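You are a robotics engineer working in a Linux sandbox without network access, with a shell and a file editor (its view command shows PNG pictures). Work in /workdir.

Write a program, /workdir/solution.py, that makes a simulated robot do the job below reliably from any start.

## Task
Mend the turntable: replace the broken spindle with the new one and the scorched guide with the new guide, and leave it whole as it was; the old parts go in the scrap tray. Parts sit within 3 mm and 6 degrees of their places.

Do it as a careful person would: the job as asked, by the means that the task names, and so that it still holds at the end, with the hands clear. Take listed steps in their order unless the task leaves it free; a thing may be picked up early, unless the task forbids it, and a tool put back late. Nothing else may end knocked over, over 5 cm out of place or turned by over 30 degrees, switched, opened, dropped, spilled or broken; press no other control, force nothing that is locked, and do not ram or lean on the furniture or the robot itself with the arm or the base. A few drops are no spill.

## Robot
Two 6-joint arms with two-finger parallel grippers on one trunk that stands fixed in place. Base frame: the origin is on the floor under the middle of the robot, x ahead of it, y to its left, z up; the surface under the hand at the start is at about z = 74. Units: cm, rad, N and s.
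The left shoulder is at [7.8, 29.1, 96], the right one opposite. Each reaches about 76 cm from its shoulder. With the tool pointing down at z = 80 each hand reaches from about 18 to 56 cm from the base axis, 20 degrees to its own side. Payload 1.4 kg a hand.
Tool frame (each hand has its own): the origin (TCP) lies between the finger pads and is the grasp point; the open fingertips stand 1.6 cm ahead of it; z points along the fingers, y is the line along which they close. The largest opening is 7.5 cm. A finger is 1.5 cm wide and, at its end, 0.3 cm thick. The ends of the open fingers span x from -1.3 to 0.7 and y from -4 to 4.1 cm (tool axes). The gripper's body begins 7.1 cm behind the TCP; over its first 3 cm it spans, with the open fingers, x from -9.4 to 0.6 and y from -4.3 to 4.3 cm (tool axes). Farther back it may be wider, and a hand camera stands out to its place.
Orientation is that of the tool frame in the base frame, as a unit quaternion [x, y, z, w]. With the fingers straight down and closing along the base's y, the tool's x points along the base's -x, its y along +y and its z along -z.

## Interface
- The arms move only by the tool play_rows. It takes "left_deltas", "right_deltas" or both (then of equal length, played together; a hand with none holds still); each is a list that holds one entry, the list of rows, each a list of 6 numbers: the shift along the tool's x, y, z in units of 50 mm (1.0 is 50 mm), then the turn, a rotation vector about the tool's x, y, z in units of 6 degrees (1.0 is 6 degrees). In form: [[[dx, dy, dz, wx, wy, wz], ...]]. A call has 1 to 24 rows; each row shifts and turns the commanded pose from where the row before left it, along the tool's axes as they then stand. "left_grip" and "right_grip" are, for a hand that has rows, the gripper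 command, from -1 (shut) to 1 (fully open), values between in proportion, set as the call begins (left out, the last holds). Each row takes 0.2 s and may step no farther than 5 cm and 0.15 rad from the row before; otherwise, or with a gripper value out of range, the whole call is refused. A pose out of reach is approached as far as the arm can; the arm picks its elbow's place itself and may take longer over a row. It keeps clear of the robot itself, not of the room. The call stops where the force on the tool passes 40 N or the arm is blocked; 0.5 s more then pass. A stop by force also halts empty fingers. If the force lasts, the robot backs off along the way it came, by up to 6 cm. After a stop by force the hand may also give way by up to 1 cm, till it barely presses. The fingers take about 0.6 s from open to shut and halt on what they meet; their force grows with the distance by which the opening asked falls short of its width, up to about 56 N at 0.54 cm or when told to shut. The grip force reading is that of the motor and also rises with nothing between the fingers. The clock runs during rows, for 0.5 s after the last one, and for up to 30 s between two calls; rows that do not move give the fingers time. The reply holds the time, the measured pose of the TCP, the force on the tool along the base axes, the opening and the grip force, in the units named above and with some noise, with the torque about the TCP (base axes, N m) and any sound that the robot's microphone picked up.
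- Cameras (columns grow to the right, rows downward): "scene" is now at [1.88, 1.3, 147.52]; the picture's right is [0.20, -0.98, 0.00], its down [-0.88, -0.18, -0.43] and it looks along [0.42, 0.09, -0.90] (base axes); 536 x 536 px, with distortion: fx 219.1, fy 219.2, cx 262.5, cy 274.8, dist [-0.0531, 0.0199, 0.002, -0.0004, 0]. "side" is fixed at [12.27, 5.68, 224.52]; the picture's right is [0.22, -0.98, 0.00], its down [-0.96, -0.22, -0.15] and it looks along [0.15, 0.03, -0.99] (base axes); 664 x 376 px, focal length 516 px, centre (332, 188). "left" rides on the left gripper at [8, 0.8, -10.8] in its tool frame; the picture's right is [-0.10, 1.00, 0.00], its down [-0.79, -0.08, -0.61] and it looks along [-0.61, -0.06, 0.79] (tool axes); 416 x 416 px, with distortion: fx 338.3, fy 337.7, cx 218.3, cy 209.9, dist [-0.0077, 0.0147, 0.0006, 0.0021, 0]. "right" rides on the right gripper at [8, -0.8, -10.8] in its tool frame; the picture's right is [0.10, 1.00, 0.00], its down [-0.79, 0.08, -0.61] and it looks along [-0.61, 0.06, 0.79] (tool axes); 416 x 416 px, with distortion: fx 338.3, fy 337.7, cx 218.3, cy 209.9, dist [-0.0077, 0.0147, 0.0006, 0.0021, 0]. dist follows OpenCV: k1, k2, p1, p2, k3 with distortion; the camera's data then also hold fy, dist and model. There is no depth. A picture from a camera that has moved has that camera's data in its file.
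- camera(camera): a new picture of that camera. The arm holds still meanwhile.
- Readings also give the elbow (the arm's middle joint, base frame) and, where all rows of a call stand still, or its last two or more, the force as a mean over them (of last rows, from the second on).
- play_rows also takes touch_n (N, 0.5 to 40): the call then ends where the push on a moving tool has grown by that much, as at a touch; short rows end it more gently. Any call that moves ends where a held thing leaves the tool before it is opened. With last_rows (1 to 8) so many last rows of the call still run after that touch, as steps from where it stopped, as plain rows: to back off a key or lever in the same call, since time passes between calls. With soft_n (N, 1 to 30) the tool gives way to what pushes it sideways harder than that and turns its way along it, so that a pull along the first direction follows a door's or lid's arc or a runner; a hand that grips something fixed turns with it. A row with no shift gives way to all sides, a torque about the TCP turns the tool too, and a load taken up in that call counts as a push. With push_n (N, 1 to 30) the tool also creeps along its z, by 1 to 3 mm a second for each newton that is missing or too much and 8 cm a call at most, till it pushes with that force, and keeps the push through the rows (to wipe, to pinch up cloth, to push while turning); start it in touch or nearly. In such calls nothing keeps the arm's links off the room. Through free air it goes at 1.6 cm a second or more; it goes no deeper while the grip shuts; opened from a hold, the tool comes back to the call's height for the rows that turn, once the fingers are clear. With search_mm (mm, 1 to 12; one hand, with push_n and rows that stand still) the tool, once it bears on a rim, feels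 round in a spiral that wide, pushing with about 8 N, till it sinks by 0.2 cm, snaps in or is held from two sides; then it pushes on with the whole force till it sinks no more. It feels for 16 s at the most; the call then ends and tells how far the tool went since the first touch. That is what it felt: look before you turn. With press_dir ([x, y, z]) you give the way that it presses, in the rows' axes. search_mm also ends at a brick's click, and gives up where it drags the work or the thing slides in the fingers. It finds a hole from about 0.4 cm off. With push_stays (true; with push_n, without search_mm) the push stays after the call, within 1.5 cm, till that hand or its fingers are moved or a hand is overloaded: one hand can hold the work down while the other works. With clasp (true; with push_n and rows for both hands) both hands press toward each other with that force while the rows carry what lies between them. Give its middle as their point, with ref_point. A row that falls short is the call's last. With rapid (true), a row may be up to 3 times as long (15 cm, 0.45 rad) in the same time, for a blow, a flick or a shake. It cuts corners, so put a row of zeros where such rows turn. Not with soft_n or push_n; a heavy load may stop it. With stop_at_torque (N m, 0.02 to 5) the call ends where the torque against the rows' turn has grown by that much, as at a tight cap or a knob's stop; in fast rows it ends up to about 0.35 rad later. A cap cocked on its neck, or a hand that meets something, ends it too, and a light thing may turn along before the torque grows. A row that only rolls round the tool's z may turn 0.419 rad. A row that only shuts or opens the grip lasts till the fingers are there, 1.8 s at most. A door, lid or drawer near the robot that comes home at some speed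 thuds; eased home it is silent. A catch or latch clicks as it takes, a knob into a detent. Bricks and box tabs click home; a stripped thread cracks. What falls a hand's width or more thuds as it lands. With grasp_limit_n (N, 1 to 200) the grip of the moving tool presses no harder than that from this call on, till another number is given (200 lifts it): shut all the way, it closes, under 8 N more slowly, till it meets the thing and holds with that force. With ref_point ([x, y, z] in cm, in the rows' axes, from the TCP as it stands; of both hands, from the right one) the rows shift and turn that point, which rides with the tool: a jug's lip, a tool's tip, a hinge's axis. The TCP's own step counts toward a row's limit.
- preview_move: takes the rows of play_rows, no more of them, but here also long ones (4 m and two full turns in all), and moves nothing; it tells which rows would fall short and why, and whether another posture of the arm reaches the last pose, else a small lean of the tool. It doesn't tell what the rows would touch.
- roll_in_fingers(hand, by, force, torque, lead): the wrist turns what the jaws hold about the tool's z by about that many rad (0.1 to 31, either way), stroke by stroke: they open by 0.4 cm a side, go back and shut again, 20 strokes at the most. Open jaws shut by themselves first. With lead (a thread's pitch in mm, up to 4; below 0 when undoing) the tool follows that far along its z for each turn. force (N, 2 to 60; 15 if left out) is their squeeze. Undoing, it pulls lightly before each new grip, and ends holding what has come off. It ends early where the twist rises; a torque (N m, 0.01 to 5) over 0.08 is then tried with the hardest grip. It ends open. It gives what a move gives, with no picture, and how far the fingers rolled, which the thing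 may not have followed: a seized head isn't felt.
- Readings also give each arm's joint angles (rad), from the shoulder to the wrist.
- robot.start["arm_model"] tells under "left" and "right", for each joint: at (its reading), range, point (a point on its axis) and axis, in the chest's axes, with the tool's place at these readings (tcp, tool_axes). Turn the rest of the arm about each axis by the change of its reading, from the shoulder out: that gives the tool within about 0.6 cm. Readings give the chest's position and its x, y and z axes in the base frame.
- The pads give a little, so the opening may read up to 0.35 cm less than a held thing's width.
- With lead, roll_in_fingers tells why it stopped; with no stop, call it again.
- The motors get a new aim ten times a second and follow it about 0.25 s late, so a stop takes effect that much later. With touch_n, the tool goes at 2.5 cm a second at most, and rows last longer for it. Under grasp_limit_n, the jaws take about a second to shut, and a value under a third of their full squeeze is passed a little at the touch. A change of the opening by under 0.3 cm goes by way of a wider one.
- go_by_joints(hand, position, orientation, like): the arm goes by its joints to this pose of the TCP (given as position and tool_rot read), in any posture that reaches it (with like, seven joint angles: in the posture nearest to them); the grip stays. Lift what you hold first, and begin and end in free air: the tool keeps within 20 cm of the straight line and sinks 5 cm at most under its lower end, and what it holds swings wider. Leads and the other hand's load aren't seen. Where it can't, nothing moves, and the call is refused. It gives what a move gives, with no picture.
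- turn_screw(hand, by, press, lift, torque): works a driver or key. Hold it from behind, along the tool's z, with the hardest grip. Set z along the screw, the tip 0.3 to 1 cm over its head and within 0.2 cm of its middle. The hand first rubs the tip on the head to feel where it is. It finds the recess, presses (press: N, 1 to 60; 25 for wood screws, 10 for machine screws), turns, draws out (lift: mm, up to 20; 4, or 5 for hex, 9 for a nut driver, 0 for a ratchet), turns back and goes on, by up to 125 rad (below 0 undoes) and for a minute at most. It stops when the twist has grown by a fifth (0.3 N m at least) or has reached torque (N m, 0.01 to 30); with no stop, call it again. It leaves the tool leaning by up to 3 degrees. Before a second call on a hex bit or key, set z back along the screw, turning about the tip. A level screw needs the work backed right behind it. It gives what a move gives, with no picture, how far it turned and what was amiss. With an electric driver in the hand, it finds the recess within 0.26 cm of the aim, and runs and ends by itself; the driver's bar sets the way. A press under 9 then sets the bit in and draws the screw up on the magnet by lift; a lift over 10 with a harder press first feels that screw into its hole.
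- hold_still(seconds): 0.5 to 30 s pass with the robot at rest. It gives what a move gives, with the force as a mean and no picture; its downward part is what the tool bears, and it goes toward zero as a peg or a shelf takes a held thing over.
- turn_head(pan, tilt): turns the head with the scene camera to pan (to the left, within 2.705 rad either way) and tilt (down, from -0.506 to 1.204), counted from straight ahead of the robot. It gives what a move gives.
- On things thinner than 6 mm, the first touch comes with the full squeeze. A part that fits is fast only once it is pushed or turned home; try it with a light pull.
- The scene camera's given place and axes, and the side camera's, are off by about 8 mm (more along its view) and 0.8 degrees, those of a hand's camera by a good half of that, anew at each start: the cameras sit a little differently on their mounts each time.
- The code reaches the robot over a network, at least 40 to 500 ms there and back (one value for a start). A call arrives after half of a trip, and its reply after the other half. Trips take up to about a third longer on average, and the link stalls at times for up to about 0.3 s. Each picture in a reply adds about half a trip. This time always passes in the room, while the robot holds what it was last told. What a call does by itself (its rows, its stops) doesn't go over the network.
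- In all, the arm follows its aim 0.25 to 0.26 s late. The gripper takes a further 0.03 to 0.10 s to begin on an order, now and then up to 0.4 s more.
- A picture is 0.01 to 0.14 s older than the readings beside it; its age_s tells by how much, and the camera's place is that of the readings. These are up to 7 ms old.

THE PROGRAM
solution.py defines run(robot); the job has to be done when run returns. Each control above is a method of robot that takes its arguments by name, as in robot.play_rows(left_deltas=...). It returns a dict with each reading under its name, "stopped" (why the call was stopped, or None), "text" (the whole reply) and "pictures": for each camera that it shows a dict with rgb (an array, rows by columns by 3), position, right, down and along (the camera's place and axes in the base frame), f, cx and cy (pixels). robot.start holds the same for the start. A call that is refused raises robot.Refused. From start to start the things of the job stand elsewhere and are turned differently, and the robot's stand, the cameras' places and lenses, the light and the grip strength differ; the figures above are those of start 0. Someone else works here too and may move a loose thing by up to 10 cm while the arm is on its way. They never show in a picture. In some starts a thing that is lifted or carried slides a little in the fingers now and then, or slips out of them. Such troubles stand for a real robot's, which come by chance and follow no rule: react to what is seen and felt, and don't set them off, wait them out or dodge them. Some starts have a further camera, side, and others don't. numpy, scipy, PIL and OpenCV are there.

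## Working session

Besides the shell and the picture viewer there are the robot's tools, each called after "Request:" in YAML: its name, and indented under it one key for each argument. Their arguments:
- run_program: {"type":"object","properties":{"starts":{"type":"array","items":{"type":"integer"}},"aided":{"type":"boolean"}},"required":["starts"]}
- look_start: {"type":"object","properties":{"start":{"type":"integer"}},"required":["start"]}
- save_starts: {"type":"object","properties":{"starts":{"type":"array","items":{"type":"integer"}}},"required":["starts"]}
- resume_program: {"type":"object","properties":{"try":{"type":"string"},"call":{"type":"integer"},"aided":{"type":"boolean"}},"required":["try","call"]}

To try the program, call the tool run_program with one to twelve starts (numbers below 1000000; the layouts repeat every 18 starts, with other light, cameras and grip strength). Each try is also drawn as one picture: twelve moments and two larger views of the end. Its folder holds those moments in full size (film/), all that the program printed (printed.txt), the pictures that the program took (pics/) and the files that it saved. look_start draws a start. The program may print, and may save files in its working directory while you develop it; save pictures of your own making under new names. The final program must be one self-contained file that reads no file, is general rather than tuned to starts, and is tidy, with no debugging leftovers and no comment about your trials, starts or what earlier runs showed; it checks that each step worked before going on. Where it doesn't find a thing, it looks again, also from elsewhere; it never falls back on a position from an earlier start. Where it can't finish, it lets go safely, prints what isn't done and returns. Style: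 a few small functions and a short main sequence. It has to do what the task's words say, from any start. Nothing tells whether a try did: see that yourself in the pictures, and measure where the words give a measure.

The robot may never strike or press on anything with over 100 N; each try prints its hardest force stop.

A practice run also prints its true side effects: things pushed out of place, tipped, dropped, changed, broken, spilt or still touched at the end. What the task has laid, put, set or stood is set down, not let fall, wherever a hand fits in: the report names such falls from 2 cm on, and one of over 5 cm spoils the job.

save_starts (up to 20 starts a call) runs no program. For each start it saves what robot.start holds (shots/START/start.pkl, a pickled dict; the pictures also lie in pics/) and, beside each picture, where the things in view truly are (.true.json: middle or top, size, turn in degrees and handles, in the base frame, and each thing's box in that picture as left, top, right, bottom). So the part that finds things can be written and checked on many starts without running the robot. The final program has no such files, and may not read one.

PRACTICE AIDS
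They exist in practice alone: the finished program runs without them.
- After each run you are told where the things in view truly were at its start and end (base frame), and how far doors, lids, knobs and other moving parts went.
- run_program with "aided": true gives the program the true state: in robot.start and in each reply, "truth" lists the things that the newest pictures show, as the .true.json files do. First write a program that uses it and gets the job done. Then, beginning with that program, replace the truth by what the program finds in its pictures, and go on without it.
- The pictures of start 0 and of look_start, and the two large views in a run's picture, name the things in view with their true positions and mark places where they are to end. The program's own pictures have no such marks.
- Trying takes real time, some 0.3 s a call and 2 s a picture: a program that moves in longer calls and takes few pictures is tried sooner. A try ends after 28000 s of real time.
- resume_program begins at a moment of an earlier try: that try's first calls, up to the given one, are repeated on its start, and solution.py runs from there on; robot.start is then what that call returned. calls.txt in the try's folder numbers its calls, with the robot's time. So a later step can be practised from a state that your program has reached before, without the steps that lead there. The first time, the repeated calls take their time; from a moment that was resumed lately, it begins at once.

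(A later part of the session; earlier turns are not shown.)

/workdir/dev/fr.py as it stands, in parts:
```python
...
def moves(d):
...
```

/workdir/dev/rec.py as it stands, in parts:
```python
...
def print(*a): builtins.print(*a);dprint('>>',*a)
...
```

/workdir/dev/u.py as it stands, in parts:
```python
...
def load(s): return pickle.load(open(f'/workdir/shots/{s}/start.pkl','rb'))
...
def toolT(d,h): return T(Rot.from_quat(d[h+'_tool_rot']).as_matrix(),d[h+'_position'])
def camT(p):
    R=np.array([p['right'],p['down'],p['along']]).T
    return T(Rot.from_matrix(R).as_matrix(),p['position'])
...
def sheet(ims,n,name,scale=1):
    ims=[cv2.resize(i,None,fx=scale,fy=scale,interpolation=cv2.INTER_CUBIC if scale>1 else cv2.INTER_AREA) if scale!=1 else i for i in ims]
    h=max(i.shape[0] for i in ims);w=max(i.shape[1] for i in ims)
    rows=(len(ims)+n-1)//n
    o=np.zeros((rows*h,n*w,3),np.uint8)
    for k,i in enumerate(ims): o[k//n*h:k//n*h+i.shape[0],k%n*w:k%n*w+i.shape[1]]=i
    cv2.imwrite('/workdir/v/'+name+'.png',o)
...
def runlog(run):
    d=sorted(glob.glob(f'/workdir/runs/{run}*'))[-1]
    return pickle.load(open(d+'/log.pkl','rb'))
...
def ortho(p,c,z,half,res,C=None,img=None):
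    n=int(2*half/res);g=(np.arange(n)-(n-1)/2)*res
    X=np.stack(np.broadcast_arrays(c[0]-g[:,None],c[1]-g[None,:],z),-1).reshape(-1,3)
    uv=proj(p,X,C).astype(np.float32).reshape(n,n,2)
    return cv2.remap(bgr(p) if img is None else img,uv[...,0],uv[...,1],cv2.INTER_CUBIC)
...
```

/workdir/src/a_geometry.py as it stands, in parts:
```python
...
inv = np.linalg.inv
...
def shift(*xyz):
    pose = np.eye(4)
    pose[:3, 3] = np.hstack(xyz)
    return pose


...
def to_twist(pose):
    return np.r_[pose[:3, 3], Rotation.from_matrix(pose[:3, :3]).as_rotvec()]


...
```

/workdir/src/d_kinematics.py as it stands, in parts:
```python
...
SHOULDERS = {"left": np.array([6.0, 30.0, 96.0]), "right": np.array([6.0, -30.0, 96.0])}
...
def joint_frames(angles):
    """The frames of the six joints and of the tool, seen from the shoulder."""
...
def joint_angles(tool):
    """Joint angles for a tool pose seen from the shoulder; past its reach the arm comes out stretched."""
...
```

View /workdir/v/a.png

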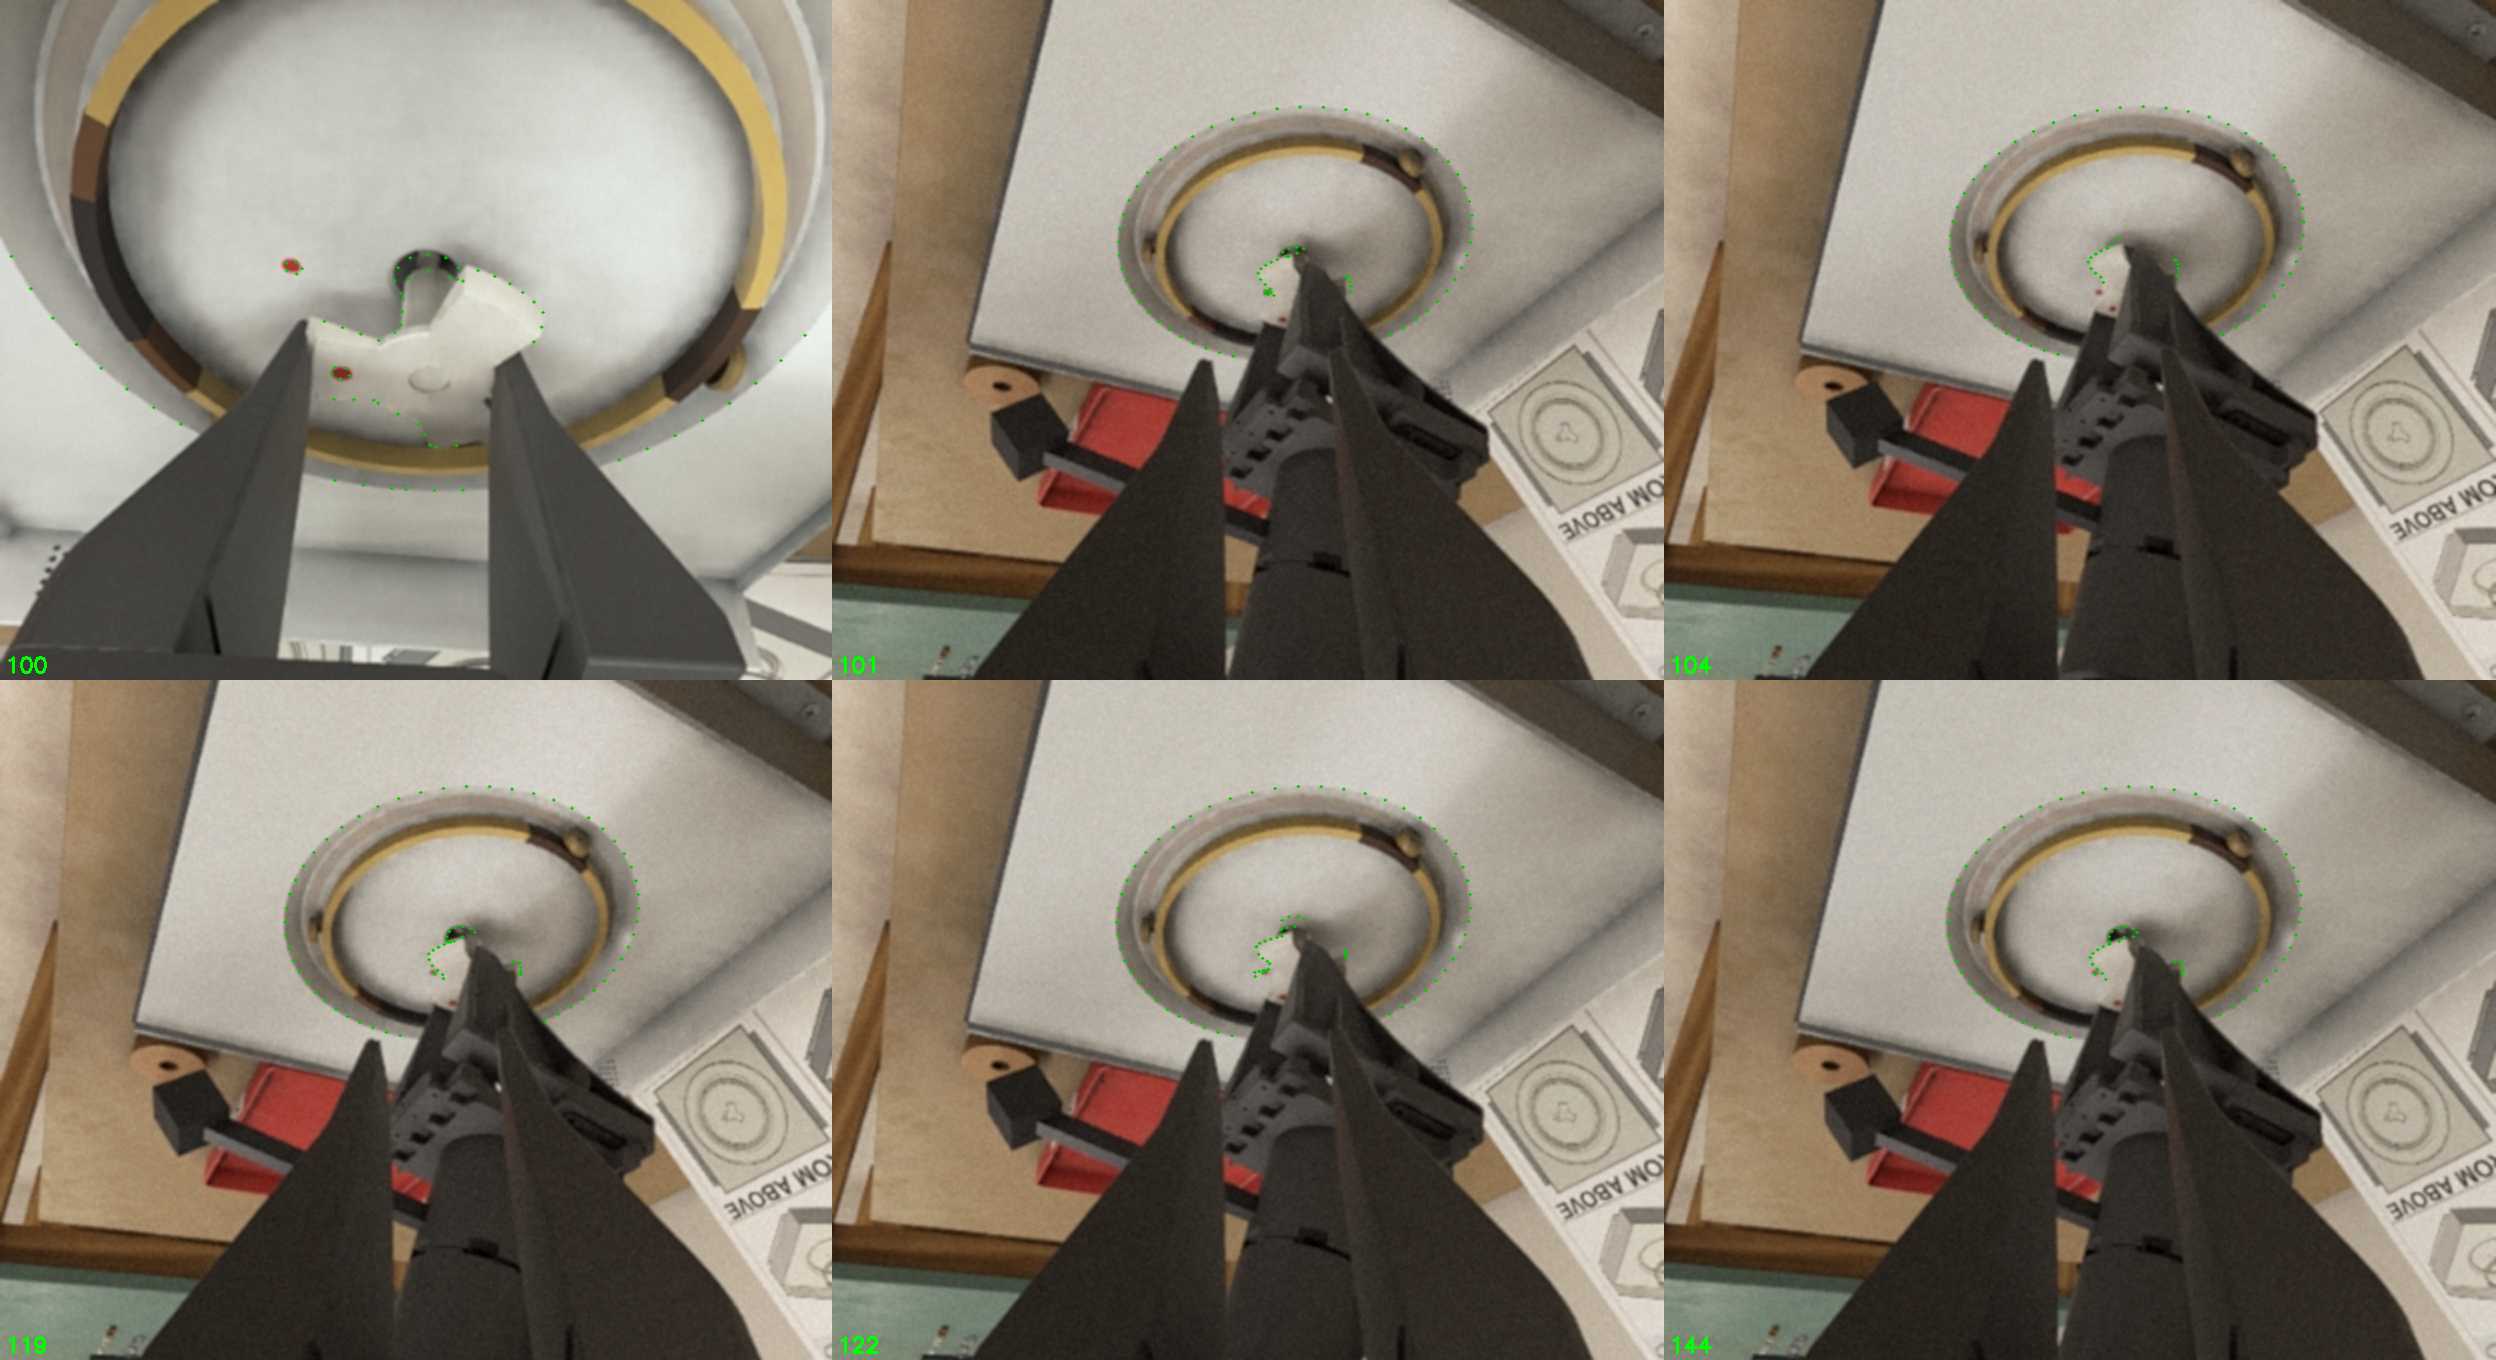

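```bash
cd /workdir/dev && cat > t.py <<'E'
from fr import *
for d in sorted(glob.glob('/workdir/runs/036_start4')):
    M=[m for m in moves(d) if abs(m[2]-m[1]).max()<.03 and m[0]=='right']
    q0,q,pk,rest,tau,n=[np.array(x) for x in zip(*[m[1:] for m in M])]
    want=(rest+.03*tau/S.STIFFNESS-q0)*1e3;push=(pk+.03*tau/S.STIFFNESS-q0)*1e3
    F=(S.FRICTION+S.PLAY+.15*abs(tau)/S.STIFFNESS)*1e3;print(F[0].round(1))
    for i in range(len(M)): print(n[i],' | '.join('%5.1f %5.1f >%5.1f'%(want[i,j],push[i,j],(q-q0)[i,j]*1e3) for j in range(5)))
E
python t.py
```

```text
[ 5.3 26.9 13.7 12.5 10.1 11.3]
5  -1.9  -1.2 >  0.3 |  -1.0 -12.9 >  1.1 |  -9.0 -21.1 >-23.5 |  -2.5 -14.8 >  1.8 |  -1.6  -2.3 > -0.3
5  -1.9  -1.3 >  0.1 |  -2.6 -23.3 >  0.3 |  25.5  39.1 > 24.6 |  -5.6 -17.8 > -2.3 |  -1.3  -1.0 > -0.3
4  -3.3  -5.1 > -1.1 |   2.6  28.5 >  3.0 | -10.9 -24.4 >-18.8 | -10.1 -22.3 > -8.0 |   0.4   4.8 > -2.0
4  -2.2  -1.9 >  1.6 |  -0.4  -0.9 > -1.0 |   9.5  23.0 > 10.4 |  -1.8   2.8 > -1.3 |   3.2  13.3 >  2.8
5   2.9   8.2 >  0.4 | -10.7 -36.7 > -3.7 |   5.5  19.2 >  3.7 |  -1.5   0.4 >  2.0 |   0.6  -0.2 > -1.2
5   2.7   6.5 >  3.9 |  -7.0 -33.1 >  1.2 |   0.1  -5.5 > -3.4 |  -2.0  -0.3 >  2.2 |   0.9   0.0 >  0.7
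4   2.5   7.3 >  1.2 | -10.5 -35.7 > -5.3 |   5.1  17.2 >  5.3 |  -2.0   0.1 >  0.2 |   0.2  -0.7 >  0.4
4   1.9   4.8 >  1.1 |  -4.9   3.9 > -1.6 |  -1.1 -14.2 > -5.6 |  -1.9   0.1 > -4.8 |   0.1  -0.8 > -0.8
4   0.7   1.4 >  0.8 |  -4.7  -0.0 >  1.2 |   9.4  23.1 > 10.1 |  -0.6   1.7 >  3.6 |   0.2  -0.7 >  1.9
4   0.6   1.2 > -0.4 |  -4.3   4.5 > -0.5 |  -4.7 -18.5 > -2.4 |  -1.5   0.3 >  0.2 |  -0.4  -1.3 > -1.0
4   0.4   0.3 > -0.1 |  -3.4  10.4 >  0.3 |  -3.5 -17.2 > -7.4 |  -1.4   0.5 >  0.0 |  -0.2  -1.1 > -1.0
5   0.0  -0.7 > -0.5 |  -3.3   8.4 >  0.0 |   4.7  18.4 >  5.7 |  -1.3   1.0 > -1.4 |   0.0  -0.9 > -0.2
4  -4.1  -9.5 > -0.3 |   5.9  31.6 >  6.0 |  -5.6 -19.3 > -4.7 |   0.8   3.2 > -1.4 |  -0.2  -1.1 > -0.1
4  -4.8 -10.1 > -0.6 |  -0.5   6.4 > -0.5 |   0.6   9.4 >  1.3 |   1.2   3.4 > -0.9 |  -0.2  -1.1 > -0.2
4  -5.1 -10.4 > -1.2 |  -0.1   7.2 >  1.4 |   0.3   7.1 > -2.5 |   1.5   3.7 >  3.7 |  -0.3  -1.1 >  0.8
4  -4.1  -7.4 > -0.1 |   0.2  11.0 >  0.3 |   0.3   2.3 > -0.6 |   0.7   2.8 >  0.2 |  -0.5  -1.4 > -0.0
4  -4.5  -7.5 > -0.7 |   0.2   9.1 > -0.3 |   0.9   4.5 >  0.5 |   0.8   2.9 > -0.3 |  -0.6  -1.5 > -0.2
30 129.4 134.7 > -2.4 |   1.0  16.2 > -0.2 |  53.3  67.0 > 15.3 | -57.5 -72.1 >-15.5 | 391.4 404.2 >-10.0
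30 135.2 140.5 >  4.9 |   1.9  22.5 >  0.5 |  39.0  52.7 > -2.7 | -43.6 -58.2 >  1.6 | 401.5 414.3 >-23.4
5  -4.5  -9.8 > -0.9 |   8.4  34.4 >  4.3 |  -3.2 -16.9 > -2.1 |   0.2   2.5 >  3.2 |   1.0   0.2 >  1.8
4  -4.0  -9.3 > -2.4 |   6.2  32.3 >  5.2 |  -4.2 -18.0 > -7.4 |  -0.5   1.5 >  1.1 |   0.5  -0.4 > -2.2
4  -2.6  -5.3 > -0.7 |   1.4  -2.3 >  0.4 |   2.9  14.1 > 12.7 |  -0.7   1.3 > -2.3 |   1.0   0.1 > -1.5
5  -2.6  -5.1 >  0.3 |  -0.4 -17.7 > -1.5 | -10.1 -23.9 > -4.8 |  -0.2   1.4 >  0.8 |   1.3   0.4 >  3.2
4  -1.9  -2.4 > -0.6 |   1.4   0.4 >  0.5 |  -6.9 -20.7 > -5.2 |  -0.2   1.6 > -0.8 |   0.5  -0.4 > -2.0
5   5.2  10.6 >  2.0 |   2.1  12.6 > -1.6 |   2.7  16.4 >  4.1 |   1.1   3.2 > -3.4 |   0.1  -0.8 > -1.8
4   3.2   6.2 > -0.4 |   2.5  10.7 >  0.2 |   1.9  13.5 >  8.3 |   2.0   4.0 >  0.4 |   0.5  -0.4 >  0.1
4   3.8   6.8 >  0.3 |   2.7  10.6 >  1.0 |  -8.2 -21.9 >-14.0 |   2.0   3.6 >  2.4 |   0.4  -0.5 >  1.0
5   4.4   8.1 >  0.6 |   3.0  13.8 >  0.6 |   5.2  18.9 > 11.2 |   1.6   3.7 >  1.5 |   0.1  -0.9 >  0.2
4   4.4   7.2 >  0.1 |   3.3  15.6 > -2.2 |  -9.0 -22.7 > -0.3 |   1.2   2.8 > -4.7 |  -0.0  -0.9 > -1.3
4   4.9   8.0 >  0.3 |   1.6  -8.9 > -2.0 |  -3.9  -6.0 > -1.3 |   2.6   4.3 > -1.0 |   0.2  -0.7 >  0.2
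4   5.0   7.6 >  0.8 |   3.3   6.1 >  0.0 |  -1.3   7.3 >  0.4 |   2.9   4.9 > -0.3 |   0.1  -0.8 >  0.2
```

```bash
cd /workdir/dev && cat ../src/d_kinematics.py && cat > t.py <<'E'
from fr import *
np.set_printoptions(precision=4)
L=runlog('036_start4')
R=[o for n,k,o in L[97:145] if 'left_position' in o]
P=np.array([o['left_position'] for o in R]);print(len(R),P.std(0),P[:3])
Q=np.array([o['left_tool_rot'] for o in R]);print(Q.std(0),Q[:3])
J=np.array([o['left_joint angles'] for o in R]);print(J.std(0),J[:3])
def ja(o):
    T_=toolT(o,'left');T_[:3,3]-=S.SHOULDERS['left'];return S.joint_angles(T_)
A=np.array([ja(o) for o in R]);print(A.std(0),A.mean(0))
C=np.array([np.r_[o['pictures']['left']['position'],o['pictures']['left']['along']] for n,k,o in L[97:145] if 'left' in o.get('pictures',{})]);print(C)
print([k for k in L[101][2]])
E
python t.py
```

```text
# ---------------------------------------------------------------- arm kinematics

SHOULDERS = {"left": np.array([6.0, 30.0, 96.0]), "right": np.array([6.0, -30.0, 96.0])}
JOINT_AXES = "zyyyxz"
LINKS = np.array([[2, 0, 0], [0, 0, 26.4], [-6, 0, 24.5], [0, 0, 7.4], [0, 0, 0], [4.4, 0, 16.63]])
LINK_WEIGHTS = np.array([0.0, 14.0, 10.0, 6.0, 3.0, 7.0])
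JOINT_RANGES = np.array([[-2.5, -1.53, 0.6, -1.535, -1.53, -2.055], [2.5, 2.05, 3.05, 1.535, 1.53, 2.055]])


def joint_frames(angles):
    """The frames of the six joints and of the tool, seen from the shoulder."""
    frames = [np.eye(4)]
    for axis, angle, link in zip(JOINT_AXES, angles, LINKS):
        frames[-1] = frames[-1] @ turn(axis, angle)
        frames.append(frames[-1] @ shift(link))
    return np.array(frames)


def joint_angles(tool):
    """Joint angles for a tool pose seen from the shoulder; past its reach the arm comes out stretched."""
    wrist = apply(tool, -LINKS[5])
    swing = heading(wrist)
    x, y, z = (turn("z", -swing) @ tool)[:3, :3].T
    pitch = np.arctan2(z[0], z[2]) % (2 * np.pi)
    up = np.array([-np.cos(pitch), 0, np.sin(pitch)])
    out = norm(wrist[:2]) - LINKS[0, 0] - LINKS[3, 2] * np.sin(pitch)
    high = wrist[2] - LINKS[3, 2] * np.cos(pitch)
    upper, lower, span = norm(LINKS[1]), norm(LINKS[2]), np.hypot(out, high)
    cosines = np.array([upper ** 2 + span ** 2 - lower ** 2, span ** 2 - upper ** 2 - lower ** 2])
    lift, bend = np.arccos(np.clip(cosines / (2 * upper * np.array([span, lower])), -1, 1))
    shoulder, elbow = np.arctan2(out, high) - lift, bend - np.arctan2(LINKS[2, 0], LINKS[2, 2])
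    return np.array([swing, shoulder, elbow, pitch - shoulder - elbow, -np.arcsin(np.clip(z[1], -1, 1)),
                     np.arctan2(y @ up, -x @ up)])


def joint_room(angles):
    return min((angles - JOINT_RANGES[0]).min(), (JOINT_RANGES[1] - angles).min())


def joint_twists(frames):
    """The twist that each joint gives, as columns, in the frame in which the frames are given."""
    axes = frames[np.arange(6), :3, ["xyz".index(axis) for axis in JOINT_AXES]]
    return np.c_[np.cross(frames[:6, :3, 3], axes), axes].T


def weight_torques(frames, point, weight):
    """Joint torques (N m) from a weight (N) at a point."""
    return joint_twists(frames).T @ np.r_[-UP, np.cross(point, -UP)] * weight / 100


def own_torques(frames):
    middles = (frames[:-1, :3, 3] + frames[1:, :3, 3]) / 2
    return sum(weight_torques(frames, middles[i], LINK_WEIGHTS[i]) * (np.arange(6) <= i) for i in range(6))
40 [0.0255 0.0156 0.0231] [[39.01  5.5  98.8 ]
 [39.01  5.5  98.8 ]
 [39.02  5.5  98.81]]
[0.0003 0.     0.     0.    ] [[ 0.501  0.839 -0.071  0.201]
 [ 0.501  0.839 -0.071  0.201]
 [ 0.501  0.839 -0.071  0.201]]
[0.0003 0.     0.     0.0006 0.     0.     0.    ] [[ 0.642  0.3    0.     1.461  0.963  1.473 -0.414]
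 [ 0.642  0.3    0.     1.461  0.963  1.473 -0.414]
 [ 0.642  0.3    0.     1.461  0.963  1.473 -0.414]]
[0.0007 0.0005 0.0016 0.0011 0.0002 0.0005] [-0.6402  0.3005  1.4581  0.9638  0.0979  0.414 ]
[[ 33.49    15.79   105.53     0.4132  -0.7759  -0.4767]
 [ 33.5     15.79   105.53     0.4135  -0.7759  -0.4766]
 [ 33.52    15.81   105.55     0.4142  -0.7757  -0.4762]
 [ 33.52    15.81   105.55     0.4143  -0.7756  -0.4762]
 [ 33.53    15.84   105.55     0.4149  -0.7755  -0.4759]]
['stopped', 'text', 'taken', 'truth', 'pictures', 'cam', 'mount', 'opening']
```

```bash
cd /workdir/dev && cat > t.py <<'E'
from fr import *
np.set_printoptions(precision=4)
for side in ('left','right'):
    A=[];J=[];P=[]
    for d in sorted(glob.glob('/workdir/runs/0[23]*/log.pkl'))[-14:]:
        for n,k,o in pickle.load(open(d,'rb')):
            if side+'_joint angles' in o:
                T_=toolT(o,side);T_[:3,3]-=S.SHOULDERS[side];A.append(S.joint_angles(T_));J.append(o[side+'_joint angles']);P.append(T_[:3,3])
    A,J,P=map(np.array,(A,J,P));print(side,len(A),A.min(0),A.max(0),abs(J[:,2]).max())
    J=J[:,[0,1,3,4,5,6]]
    B=np.zeros_like(A)
    for j in range(6):
        c=np.polyfit(J[:,j],A[:,j],1);r=A[:,j]-np.polyval(c,J[:,j]);print(j,c,r.std(),abs(r).max());B[:,j]=np.round(c[0])*J[:,j]+np.round(c[1]/(np.pi/2))*np.pi/2
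    e=np.array([S.joint_frames(b)[-1][:3,3] for b in B])-P;print(e.mean(0),e.std(0),abs(e).max(0))
print(runlog('036_start4')[101][2]['text'])
E
python t.py
```

```text
left 1623 [-1.1488 -0.4796  0.7122 -0.3986 -0.7133 -1.4391] [1.2391 1.1044 2.6543 1.4964 0.6186 1.7148] 0.0
0 [-0.9999 -0.    ] 0.000767490441511173 0.002475636249825053
1 [0.9999 0.0001] 0.0010245065602686341 0.00378350403714911
2 [ 1.     -0.0002] 0.0013716825820798066 0.005838154401546336
3 [1.     0.0001] 0.0014419940161060243 0.005445835373314667
4 [-1.0001  1.5709] 0.0010999025108976044 0.0035113080947598296
5 [-1. -0.] 0.0010476058930061298 0.0037724951084796288
[-0.0037 -0.0003 -0.002 ] [0.0259 0.0248 0.0273] [0.0885 0.088  0.0898]
right 1623 [-0.5322 -0.2605  0.6967  0.1446 -0.4189 -1.6171] [1.2569 1.1807 2.7594 1.5328 0.3753 1.6274] 0.0
0 [1.0001 0.    ] 0.0007574228328013013 0.0030465420870788296
1 [1.     0.0001] 0.001130142639157909 0.003853540655773924
2 [1. 0.] 0.0016170203932604447 0.007981682384039845
3 [0.9998 0.0002] 0.0014217816467891966 0.006723192274670886
4 [ 1.0002 -1.571 ] 0.001094701859164199 0.003516625359985065
5 [ 1.0005 -0.    ] 0.0010939353707601115 0.0036004381281041775
[-0.     -0.0008 -0.0003] [0.0241 0.0243 0.026 ] [0.09   0.0856 0.0933]
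taken
```

```bash
cd /workdir/dev && cat > t.py <<'E'
from fr import *
np.set_printoptions(precision=4)
L=runlog('036_start4')
for i in range(169,181):
    o=L[i][2]
    if 'right_position' in o:
        T_=toolT(o,'right');T_[:3,3]-=S.SHOULDERS['right'];print(i,np.array(o['right_joint angles'])[[0,1,3,4,5,6]],S.joint_angles(T_)+[0,0,0,0,np.pi/2,0])
    elif 'right' in o['pictures']:
        p=o['pictures']['right'];p0=L[0][2]['pictures']['right'];m=inv(toolT(L[0][2],'right'))@camT(p0);T_=camT(p)@inv(m);T_[:3,3]-=S.SHOULDERS['right'];print(i,'cam',S.joint_angles(T_)+[0,0,0,0,np.pi/2,0],p.keys())
# mount from joint readings vs picture
for side,sg in (('left',-1),('right',1)):
  for run in ('036_start4','036_start5','036_start8'):
    L=runlog(run);M=[];last=None
    for n,k,o in L:
        if side+'_position' in o: last=o
        if side in o.get('pictures',{}):
            q=(np.array(last[side+'_joint angles'])[[0,1,3,4,5,6]]-[0,0,0,0,np.pi/2,0])*[sg,1,1,1,sg,sg]
            M.append((inv(S.shift(S.SHOULDERS[side])@S.joint_frames(q)[-1])@camT(o['pictures'][side]),inv(toolT(last,side))@camT(o['pictures'][side])))
    for c in (0,1):
        tw=np.array([S.to_twist(m[c]@inv(M[0][0])) for m in M]);print(side,run,c,M[0][c][:3,3],tw.mean(0),tw.std(0))
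E
python t.py
```

```text
170 [0.513 0.831 1.225 0.826 1.702 0.382] [0.5144 0.8326 1.2221 0.827  1.7033 0.3838]
171 [0.517 0.831 1.225 0.826 1.702 0.382] [0.5163 0.831  1.2262 0.8237 1.7015 0.3819]
172 [0.517 0.831 1.234 0.826 1.702 0.382] [0.5159 0.8312 1.2345 0.8241 1.7016 0.382 ]
173 [0.517 0.831 1.222 0.826 1.702 0.382] [0.5162 0.8322 1.2205 0.8264 1.7025 0.3835]
174 [0.517 0.831 1.234 0.826 1.702 0.382] [0.5168 0.8328 1.2317 0.828  1.7027 0.383 ]
175 [0.517 0.831 1.23  0.826 1.702 0.382] [0.5169 0.8306 1.2314 0.8233 1.7015 0.3808]
176 cam [0.517  0.8316 1.2293 0.8245 1.7015 0.3823] dict_keys(['position', 'right', 'down', 'along', 'f', 'cx', 'cy', 'fy', 'dist', 'model', 'age_s', 'rgb'])
177 [0.518 0.831 1.225 0.826 1.702 0.382] [0.5174 0.8295 1.228  0.8235 1.7017 0.3829]
178 [0.518 0.831 1.225 0.826 1.702 0.384] [0.5181 0.8296 1.2283 0.8232 1.7019 0.3837]
180 [0.518 0.855 1.227 0.824 1.702 0.384] [0.5186 0.8546 1.2266 0.8242 1.7013 0.3839]
left 036_start4 0 [  7.9804   0.753  -10.8613] [-0.023   0.0147 -0.0091  0.0003 -0.0005  0.0004] [0.0364 0.0289 0.0245 0.0007 0.0013 0.001 ]
left 036_start4 1 [  8.0116   0.7833 -10.8806] [-0.0178  0.0038 -0.0131  0.0005 -0.0008  0.0009] [0.0273 0.0207 0.0165 0.0006 0.0012 0.0007]
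left 036_start5 0 [  8.0598   0.7876 -10.9006] [-0.0807 -0.0088 -0.0037  0.0001 -0.0005  0.0001] [0.0407 0.0305 0.0211 0.0011 0.0007 0.0009]
left 036_start5 1 [  8.0132   0.8005 -10.8873] [-0.0839 -0.0081 -0.0024  0.0003 -0.0006  0.0002] [0.0262 0.0256 0.0133 0.0011 0.0011 0.0007]
left 036_start8 0 [  8.0593   0.778  -10.87  ] [-0.0676  0.0063 -0.0204  0.0002 -0.001  -0.0011] [0.0406 0.024  0.0253 0.0009 0.0011 0.0009]
left 036_start8 1 [  8.0635   0.7848 -10.8828] [-0.0708  0.0071 -0.0234  0.0002 -0.0013 -0.0014] [0.0257 0.0186 0.0137 0.0012 0.0009 0.0007]
right 036_start4 0 [  8.0104  -0.7472 -10.7634] [-0.0268 -0.0199 -0.0181  0.0006 -0.0008  0.0012] [0.033  0.0273 0.0255 0.0007 0.0011 0.0009]
right 036_start4 1 [  8.0017  -0.7302 -10.784 ] [-0.028  -0.019  -0.0232  0.0009 -0.0008  0.0011] [0.0276 0.0204 0.0155 0.0008 0.0009 0.0009]
right 036_start5 0 [  7.9236  -0.7592 -10.7802] [ 0.0443 -0.0199  0.0178  0.0005  0.0016 -0.0005] [0.0363 0.0466 0.021  0.0009 0.001  0.0008]
right 036_start5 1 [  7.9132  -0.7694 -10.7891] [ 0.0444 -0.0154  0.0179  0.0005  0.0018 -0.0007] [0.0334 0.0385 0.0177 0.001  0.001  0.0008]
right 036_start8 0 [  7.9937  -0.7714 -10.8015] [-0.0222  0.025   0.0287  0.0003  0.0009 -0.0012] [0.0315 0.0302 0.0217 0.001  0.001  0.0009]
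right 036_start8 1 [  7.978   -0.7634 -10.7772] [-0.0214  0.0209  0.0353  0.0003  0.0007 -0.0009] [0.025  0.0237 0.0175 0.0011 0.0009 0.0008]
```

```bash
cd /workdir && cat src/e_belief.py && cat dev/ed.py && cat dev/mock.py
```

```text
# ---------------------------------------------------------------- what is known, and how well

class Belief:
    """One Kalman filter over the arms' errors and the poses of all things."""

    def __init__(self):
        self.mean, self.covariance = np.zeros(0), np.zeros((0, 0))

    def update(self, slopes, prior, change, posterior):
        gain = self.covariance @ slopes.T @ inv(prior)
        self.mean += gain @ change
        self.covariance -= gain @ (prior - posterior) @ gain.T
        self.covariance = (self.covariance + self.covariance.T) / 2


class Unknown:
    """Six numbers of the belief, which may stand for the error of a pose."""

    def __init__(self, belief, pose, covariance):
        self.belief, self.index = belief, slice(len(belief.mean), len(belief.mean) + 6)
        belief.mean, belief.covariance = np.pad(belief.mean, (0, 6)), np.pad(belief.covariance, (0, 6))
        self.reset(pose, covariance)

    def reset(self, pose, covariance):
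        self.anchor = pose
        self.loosen(covariance, keep=0.0)

    def loosen(self, covariance, keep=1.0):
        self.belief.mean[self.index] *= keep
        self.belief.covariance[self.index] *= keep
        self.belief.covariance[:, self.index] *= keep
        self.belief.covariance[self.index, self.index] += covariance

    @property
    def value(self):
        return self.belief.mean[self.index]

    @property
    def local(self):
        return self.anchor @ from_twist(self.value)

    def columns(self, block):
        slopes = np.zeros((6, len(self.belief.mean)))
        slopes[:, self.index] = block
        return slopes


class Thing(Unknown):
    """A thing that rests in the room or rides in the hand of its holder."""
    solids, balls, share, clear = (), np.zeros((0, 4)), 0.6, False

    def __init__(self, belief, name):
        super().__init__(belief, np.eye(4), spread(0, 0))
        self.name, self.holder, self.known = name, None, False

    def put(self, pose, covariance, holder=None):
        self.holder, self.known = holder, True
        self.reset(inv(holder.pose) @ pose if holder else pose, covariance)

    def shapes(self):
        """Functions that give the outline for a place of the eye, to be tried in turn."""
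        return (self.shape,)

    def stances(self):
        """Lists of the poses in which it may rest on a surface, to be tried in turn."""
        return (self.rests,)

    def orient(self, picture):
        """Settles how the thing is turned where its outline leaves that open."""
        return True

    def spin(self, angle):
        """Turns the thing's frame about its axis and keeps what is known of its place."""
        change, belief = adjoint(turn("z", -angle)), self.belief
        self.anchor = self.anchor @ turn("z", angle)
        belief.mean[self.index] = change @ self.value
        belief.covariance[self.index] = change @ belief.covariance[self.index]
        belief.covariance[:, self.index] = belief.covariance[:, self.index] @ change.T

    @property
    def pose(self):
        return self.holder.pose @ self.local if self.holder else self.local

    @property
    def point(self):
        return self.pose[:3, 3]

    def slopes(self):
        return self.columns(adjoint(self.pose)) + (self.holder.slopes() if self.holder else 0)


def measure(picture, thing, shape, free):
    """Fits an outline near where the thing is believed to be; gives the fit and the filter's update."""
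    slopes = adjoint(inv(thing.pose)) @ (thing.slopes() - picture.camera.slopes())
    prior = slopes @ thing.belief.covariance @ slopes.T + spread(0.02, 0.1)
    expected = inv(picture.camera.pose) @ thing.pose
    fit = fit_outline(picture, expected, prior, shape, free)
    return fit, (slopes, prior, to_twist(inv(expected) @ fit.pose), fit.covariance)


def observe(picture, thing, shape, free):
    """Takes the picture into the belief if it shows the thing about where it should be."""
    fit, (slopes, prior, change, posterior) = measure(picture, thing, shape, free)
    seen = fit.share > thing.share and fit.count > 20 and change @ inv(prior) @ change < 35
    if seen:
        thing.belief.update(slopes, prior, change, posterior)
    return seen
def sub(f,a,b):
    f='/workdir/'+f;s=open(f).read();assert a in s,(f,a);open(f,'w').write(s.replace(a,b,1))
def cut(f,a,b,new=''):
    f='/workdir/'+f;s=open(f).read();i=s.index(a);j=s.index(b,i+1) if b else len(s);open(f,'w').write(s[:i]+new+s[j:])
import os;os.environ['OMP_NUM_THREADS']=os.environ['OPENBLAS_NUM_THREADS']='1'
from u import *
import sys,time,traceback
S=core();rad=np.radians;OUT=[]
S.print=lambda *a:OUT.append('   >> '+' '.join(map(str,a)))
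S.FRICTION=S.PLAY=np.zeros(6);S.STIFFNESS=S.STIFFNESS*1e3
class Robot:
    Refused=KeyError
    def __init__(s,st):
        s.start=load(st);s.T={h:toolT(s.start,h) for h in('left','right')};s.w={'left':7.5,'right':7.5};s.n=s.p=s.rows=0
        s.M={h:inv(s.T[h])@camT(s.start['pictures'][h]) for h in s.T}
    def play_rows(s,**k):
        h='left' if 'left_deltas' in k else 'right';s.n+=1
        for r in k[h+'_deltas'][0]: s.T[h]=s.T[h]@S.from_twist(np.r_[np.array(r[:3])*5,np.array(r[3:])*rad(6)]);s.rows+=1
        if h+'_grip' in k: s.w[h]=(k[h+'_grip']+1)*3.75 if k[h+'_grip']>-1 else s.shut
        return {'stopped':None,'text':'',h+'_position':s.T[h][:3,3],h+'_tool_rot':Rot.from_matrix(s.T[h][:3,:3]).as_quat(),h+'_grip_width':s.w[h],'heard':'snap',h+'_joint angles':[0]*7}
    def camera(s,camera):
        C=s.T[camera]@s.M[camera];s.p+=1
        return {'pictures':{camera:dict(s.start['pictures'][camera],position=C[:3,3],right=C[:3,0],down=C[:3,1],along=C[:3,2])}}
def inview(p,x): return S.sample(p.free,p.locate(x[None,None]))[0,0]>.5
def see(self,p,t): return t.known
def spot(self,p,t,c,reach,surface=74):
    P=self.T[t.name]
    if inview(p,P[:3,3]) and abs(P[:2,3]-c[:2]).max()<reach: t.put(P,S.spread(.1,1));return True
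    return False
def free_place(self,arm,middle,radius,wish):
    g=S.level_grid(np.r_[middle[:2],74],36,1.).reshape(-1,3);h=self.base.point
    g=g[(g[:,0]>h[0]-20+radius)&(abs(g[:,1]-h[1])<70-radius)]
    return next(x for x in sorted(g,key=lambda x:np.linalg.norm(x[:2]-wish[:2])) if self.gap(arm,S.balls(np.concatenate([S.circle(r,1,36) for r in np.linspace(0,radius,6)])+x,0),[self.other(arm)])>.9)
S.Finder.see,S.Finder.spot,S.Finder.free_place=see,spot,free_place;S.observe=lambda *a:True
for c in (S.Spindle,S.BrokenSpindle,S.Platter): c.orient=lambda s,p:True
_ti=S.Transfer.__init__
def ti(self,b,part,plan):
    _ti(self,b,part,plan);a=plan.arm;a.robot.shut=np.mean(plan.grasp.widths);g=plan.grasp.tool
    f=lambda P:'%.2f/%.0f'%(a.room(P@g),180-np.degrees(S.tilt(P@g)))
    OUT.append('%s:%s o%.0f %s %s'%(''.join(w[0] for w in part.name.split()),a.side[0],plan.grasp.opening,f(part.pose),f(plan.goal)))
S.Transfer.__init__=ti
def go(st,change=None):
    OUT.clear();r=Robot(st);t={}
    for s in ALL:
        if s%18==st%18: t.update(truth(s))
    h=np.array(t['glass platter']['centre']);B=S.shift(h[0],h[1],79)
    P=lambda n,z:S.shift(*t[n]['centre'][:2],z)@S.turn('z',rad(t[n]['yaw']))
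    T={'base':B,'scrap tray':B@S.shift(6.5,-32,-2),'drilled block':B@S.shift(-11.5,-25,-3.4),'new guide':P('new guide',74.7),'new spindle':P('new spindle',76.78),'scorched guide':B@S.up(.2)@S.turn('z',rad(-40))}
    if st%18==10: T['new spindle']=P('new spindle',74)@S.Spindle.lying
    if change: change(T)
    S.Job.T=T;t0=time.time()
    try: S.run(r)
    except S.GiveUp as e: OUT.append('GIVEUP %s'%e)
    except Exception: OUT[:]=['CRASH '+traceback.format_exc()[-900:]]
    return '%d %.0fs calls %d pics %d rows %d | '%(st,time.time()-t0,r.n,r.p,r.rows)+' | '.join(OUT)
if __name__=='__main__':
    from multiprocessing import Pool
    for o in Pool(2).imap(go,[int(a) for a in sys.argv[1:]] or range(1,19)): 
        print(o[:1000 if 'CRASH' in o else 330],flush=True)
        if 'CRASH' in o: break
```

```bash
cd /workdir && for s in 4 3; do grep "glass platter\|w 0\.[3-9]" runs/036_start$s/dbg.txt | grep -v "w 0.3[0-9]" | sed 's/trim.*Fz/Fz/' | cut -c1-150 | awk '/^#/{n=split($0,a,"w ");printf "%s:%s ",$1,a[n];next}{print "\n"$0}' | grep -v "^$"; done
```

```text
   pic 8 r base OK 0.87/256 chi 8 [47.66 -7.05 79.  ] yaw 0.8 tilt 0.0  
   pic 10 r base OK 1.00/195 chi 1 [47.63 -7.09 79.  ] yaw 0.6 tilt 0.0  
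   pic 12 r base OK 0.88/225 chi 14 [47.69 -7.12 79.  ] yaw 0.6 tilt 0.0  
   pic 14 r scrap tray OK 0.80/81 chi 11 [ 54.5  -39.11  76.97] yaw 0.7 tilt 0.0  TRUE [54.5, -39.0, 75.5] -90.0 0
   pic 19 l base OK 0.98/143 chi 1 [47.64 -7.08 79.02] yaw 0.7 tilt 0.1  
   pic 21 l base OK 0.85/253 chi 8 [47.61 -7.02 79.02] yaw 0.8 tilt 0.1  
   pic 23 l base OK 0.92/184 chi 2 [47.65 -7.05 79.02] yaw 0.7 tilt 0.1  
   pic 28 r glass platter OK 0.98/59 chi 0 [47.78 -7.17 82.3 ] yaw 0.7 tilt 0.2 rel [ 0.18 -0.16  3.28] TRUE [48.0, -7.0, 81.1] -90.0 0
#40:0.68    #41:0.68    #43:0.68    #44:0.68    #45:0.68 1.0   #46:0.68 0   
   pic 50 l glass platter OK 1.00/97 chi 0 [42.99 47.15 75.97] yaw 10.1 tilt 1.2  TRUE [43.8, 47.1, 75.2] -80.0 0
   pic 52 r base OK* 0.92/119 chi 2 [47.6  -7.2  79.03] yaw 0.6 tilt 0.1  
   pic 55 r scrap tray OK 0.97/71 chi 7 [ 54.41 -39.05  76.96] yaw 0.7 tilt 0.1  TRUE [54.5, -39.0, 75.5] -90.0 0
   pic 57 r base OK* 0.92/88 chi 1 [47.61 -7.18 79.04] yaw 0.4 tilt 0.1  
   pic 84 l base OK* 0.93/139 chi 3 [47.52 -7.08 79.04] yaw 0.4 tilt 0.1  
   pic 96 l base OK* 0.89/113 chi 5 [47.52 -7.09 79.04] yaw 0.4 tilt 0.1  
   pic 100 r base OK* 0.83/58 chi 2 [47.49 -7.1  79.04] yaw 0.3 tilt 0.1  
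   pic 101 l base OK* 0.92/109 chi 4 [47.48 -7.1  79.04] yaw 0.3 tilt 0.1  
   pic 104 l base OK* 0.90/89 chi 2 [47.48 -7.11 79.04] yaw 0.3 tilt 0.1  
   pic 112 r base OK* 0.85/66 chi 2 [47.49 -7.11 79.03] yaw 0.4 tilt 0.1  
   pic 119 l base OK* 0.92/109 chi 6 [47.48 -7.12 79.04] yaw 0.4 tilt 0.1  
   pic 122 l base OK* 0.92/100 chi 3 [47.49 -7.12 79.04] yaw 0.3 tilt 0.1  
   pic 136 r base OK* 0.89/68 chi 1 [47.49 -7.12 79.03] yaw 0.4 tilt 0.1  
   pic 144 l base OK* 0.94/109 chi 5 [47.49 -7.12 79.03] yaw 0.4 tilt 0.1  
   pic 157 l base OK* 0.93/139 chi 2 [47.45 -7.1  79.04] yaw 0.3 tilt 0.1  
   pic 169 l base OK* 0.90/114 chi 9 [47.45 -7.1  79.04] yaw 0.3 tilt 0.1  
   pic 176 r base OK* 0.93/63 chi 1 [47.44 -7.1  79.04] yaw 0.3 tilt 0.1  
   pic 179 l base OK* 0.92/107 chi 7 [47.44 -7.11 79.04] yaw 0.3 tilt 0.1  
   pic 185 r base OK* 0.92/81 chi 0 [47.44 -7.11 79.04] yaw 0.3 tilt 0.1  
   pic 187 r scrap tray OK 0.93/69 chi 2 [ 54.22 -38.91  76.97] yaw 0.5 tilt 0.1  TRUE [54.5, -39.0, 75.5] -90.0 0
   pic 189 r base OK* 0.89/99 chi 1 [47.42 -7.12 79.04] yaw 0.3 tilt 0.1  
#197:0.4    #200:0.4    #202:0.4    #203:0.4 1.0   
   pic 212 r base OK* 0.70/85 chi 0 [47.42 -7.13 79.04] yaw 0.3 tilt 0.1  
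   pic 226 r base OK* 0.98/79 chi 0 [47.43 -7.14 79.04] yaw 0.3 tilt 0.1  
   pic 232 l base OK* 0.71/30 chi 2 [47.41 -7.14 79.03] yaw 0.3 tilt 0.1  
   pic 238 r base OK* 0.96/99 chi 0 [47.41 -7.14 79.03] yaw 0.3 tilt 0.1  
   pic 246 r base OK* 0.93/115 chi 0 [47.41 -7.14 79.03] yaw 0.3 tilt 0.1  
   pic 248 l glass platter OK 1.00/112 chi 2 [43.01 47.02 76.06] yaw 11.1 tilt 0.7  TRUE [43.8, 47.1, 75.2] -80.0 0
   pic 250 r base OK* 0.95/118 chi 1 [47.39 -7.14 79.03] yaw 0.4 tilt 0.1  
#256:0.43    #257:0.43    #259:0.43    
   pic 260 r glass platter OK 0.91/52 chi 1 [47.46 -6.35 86.52] yaw 3.2 tilt 1.3 rel [0.09 0.8  7.49] TRUE [48.1, -6.4, 85.1] -93.0 1
#261:0.43    #262:0.43    #263:0.43    #264:0.43    
   pic 265 r glass platter OK 0.98/87 chi 4 [47.71 -7.21 83.28] yaw 0.8 tilt 2.1 rel [ 0.33 -0.07  4.25] TRUE [48.4, -7.3, 82.0] -96.0 2
#266:0.43    #267:0.43    #268:0.43    #269:0.43    #270:0.43    
   pic 271 r glass platter OK 0.98/87 chi 1 [47.59 -7.33 83.3 ] yaw 0.3 tilt 0.7 rel [ 0.21 -0.19  4.27] TRUE [48.2, -7.4, 82.0] -97.0 1
#272:0.43 1.0   #273:0.43 0   
   pic 277 r glass platter OK 1.00/102 chi 0 [47.39 -7.08 82.3 ] yaw 0.3 tilt 0.8 rel [0.01 0.09 3.27] TRUE [48.0, -7.1, 81.1] -97.0 0
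   pic 5 l base OK 0.95/255 chi 0 [43.28  2.66 79.  ] yaw 0.9 tilt 0.0  
   pic 14 r scrap tray OK 0.81/89 chi 12 [ 49.42 -28.83  76.98] yaw 0.4 tilt 0.0  TRUE [49.5, -29.0, 75.5] -90.0 0
   pic 28 r glass platter OK 1.00/84 chi 1 [42.79  3.19 82.32] yaw -0.0 tilt 0.2 rel [ 0.15 -0.11  3.31] TRUE [43.0, 3.0, 81.1] -90.0 0
#43:0.58    #44:0.58    #46:0.58    #47:0.58    #48:0.58 1.0   #49:0.57 0   
   pic 53 l glass platter OK 1.00/83 chi 0 [39.74 59.53 75.91] yaw 20.5 tilt 0.4  TRUE [40.7, 58.9, 75.2] -70.0 0
   pic 196 l glass platter OK 1.00/83 chi 2 [39.83 59.33 76.06] yaw 21.5 tilt 0.7  TRUE [40.7, 58.9, 75.2] -70.0 0
   pic 198 r base OK* 0.98/121 chi 1 [42.49  3.17 79.  ] yaw 0.3 tilt 0.1  
#204:0.5    #205:0.5    #208:0.5    
   pic 209 r glass platter OK 1.00/69 chi 2 [42.01  3.23 86.73] yaw -0.6 tilt 2.5 rel [-0.48  0.06  7.74] TRUE [42.5, 2.9, 85.5] -91.0 3
#210:0.5    #211:0.51    #212:0.51    #213:0.51    
   pic 214 r glass platter OK 0.99/89 chi 1 [42.77  3.08 83.3 ] yaw 0.6 tilt 1.7 rel [ 0.28 -0.09  4.3 ] TRUE [43.3, 2.8, 82.1] -90.0 2
   pic 215 r glass platter OK 0.98/89 chi 0 [42.77  3.09 83.29] yaw 0.6 tilt 1.6 rel [ 0.28 -0.09  4.29] TRUE [43.3, 2.8, 82.1] -90.0 2
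#216:0.5 1.0   #217:0.5 0   
   pic 221 r glass platter OK 1.00/96 chi 0 [42.38  3.42 82.27] yaw 0.7 tilt 0.7 rel [-0.11  0.27  3.27] TRUE [42.9, 3.1, 81.1] -89.0 0
#229:0.49    #230:0.49    #231:0.49    
   pic 232 r glass platter OK 1.00/64 chi 2 [42.33  3.36 87.33] yaw -0.5 tilt 3.4 rel [-0.15  0.21  8.33] TRUE [42.9, 3.0, 86.1] -90.0 4
#233:0.49    #234:0.49    
   pic 235 r glass platter OK 1.00/102 chi 3 [42.85  3.19 83.01] yaw 0.6 tilt 1.0 rel [0.35 0.04 4.01] TRUE [43.4, 2.9, 81.7] -89.0 2
#236:0.49    #237:0.49    
   pic 238 r glass platter OK 1.00/102 chi 0 [42.79  3.15 83.09] yaw 0.4 tilt 1.2 rel [0.29 0.   4.09] TRUE [43.4, 2.8, 81.8] -89.0 2
#239:0.49 1.0   #240:0.48 0   
   pic 244 r glass platter OK 1.00/96 chi 0 [42.46  3.26 82.24] yaw 0.5 tilt 0.8 rel [-0.04  0.13  3.24] TRUE [43.0, 2.9, 81.1] -89.0 0
```

```bash
cd /workdir/dev && cat > t.py <<'E'
from rp import *
ims=[]
for run in ('036_start4','036_start3','036_start5','036_start8'):
    L=runlog(run);i=max(j for j,(n,k,o) in enumerate(L) if n=='camera');o=L[i][2];p=list(o['pictures'].values())[0]
    ob=[x for x in L[0][2]['obs'] if x['name']=='glass platter'][-1]
    im=ortho(p,ob['pose'][:3,3],ob['pose'][2,3]-2,6.5,.026,o['cam']);g=im.astype(float);g=(g-np.median(g,(0,1)))*4+150;ims.append(np.clip(g,0,255).astype(np.uint8))
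sheet(ims,2,'a')
E
python t.py
```

```text
(no output)
```

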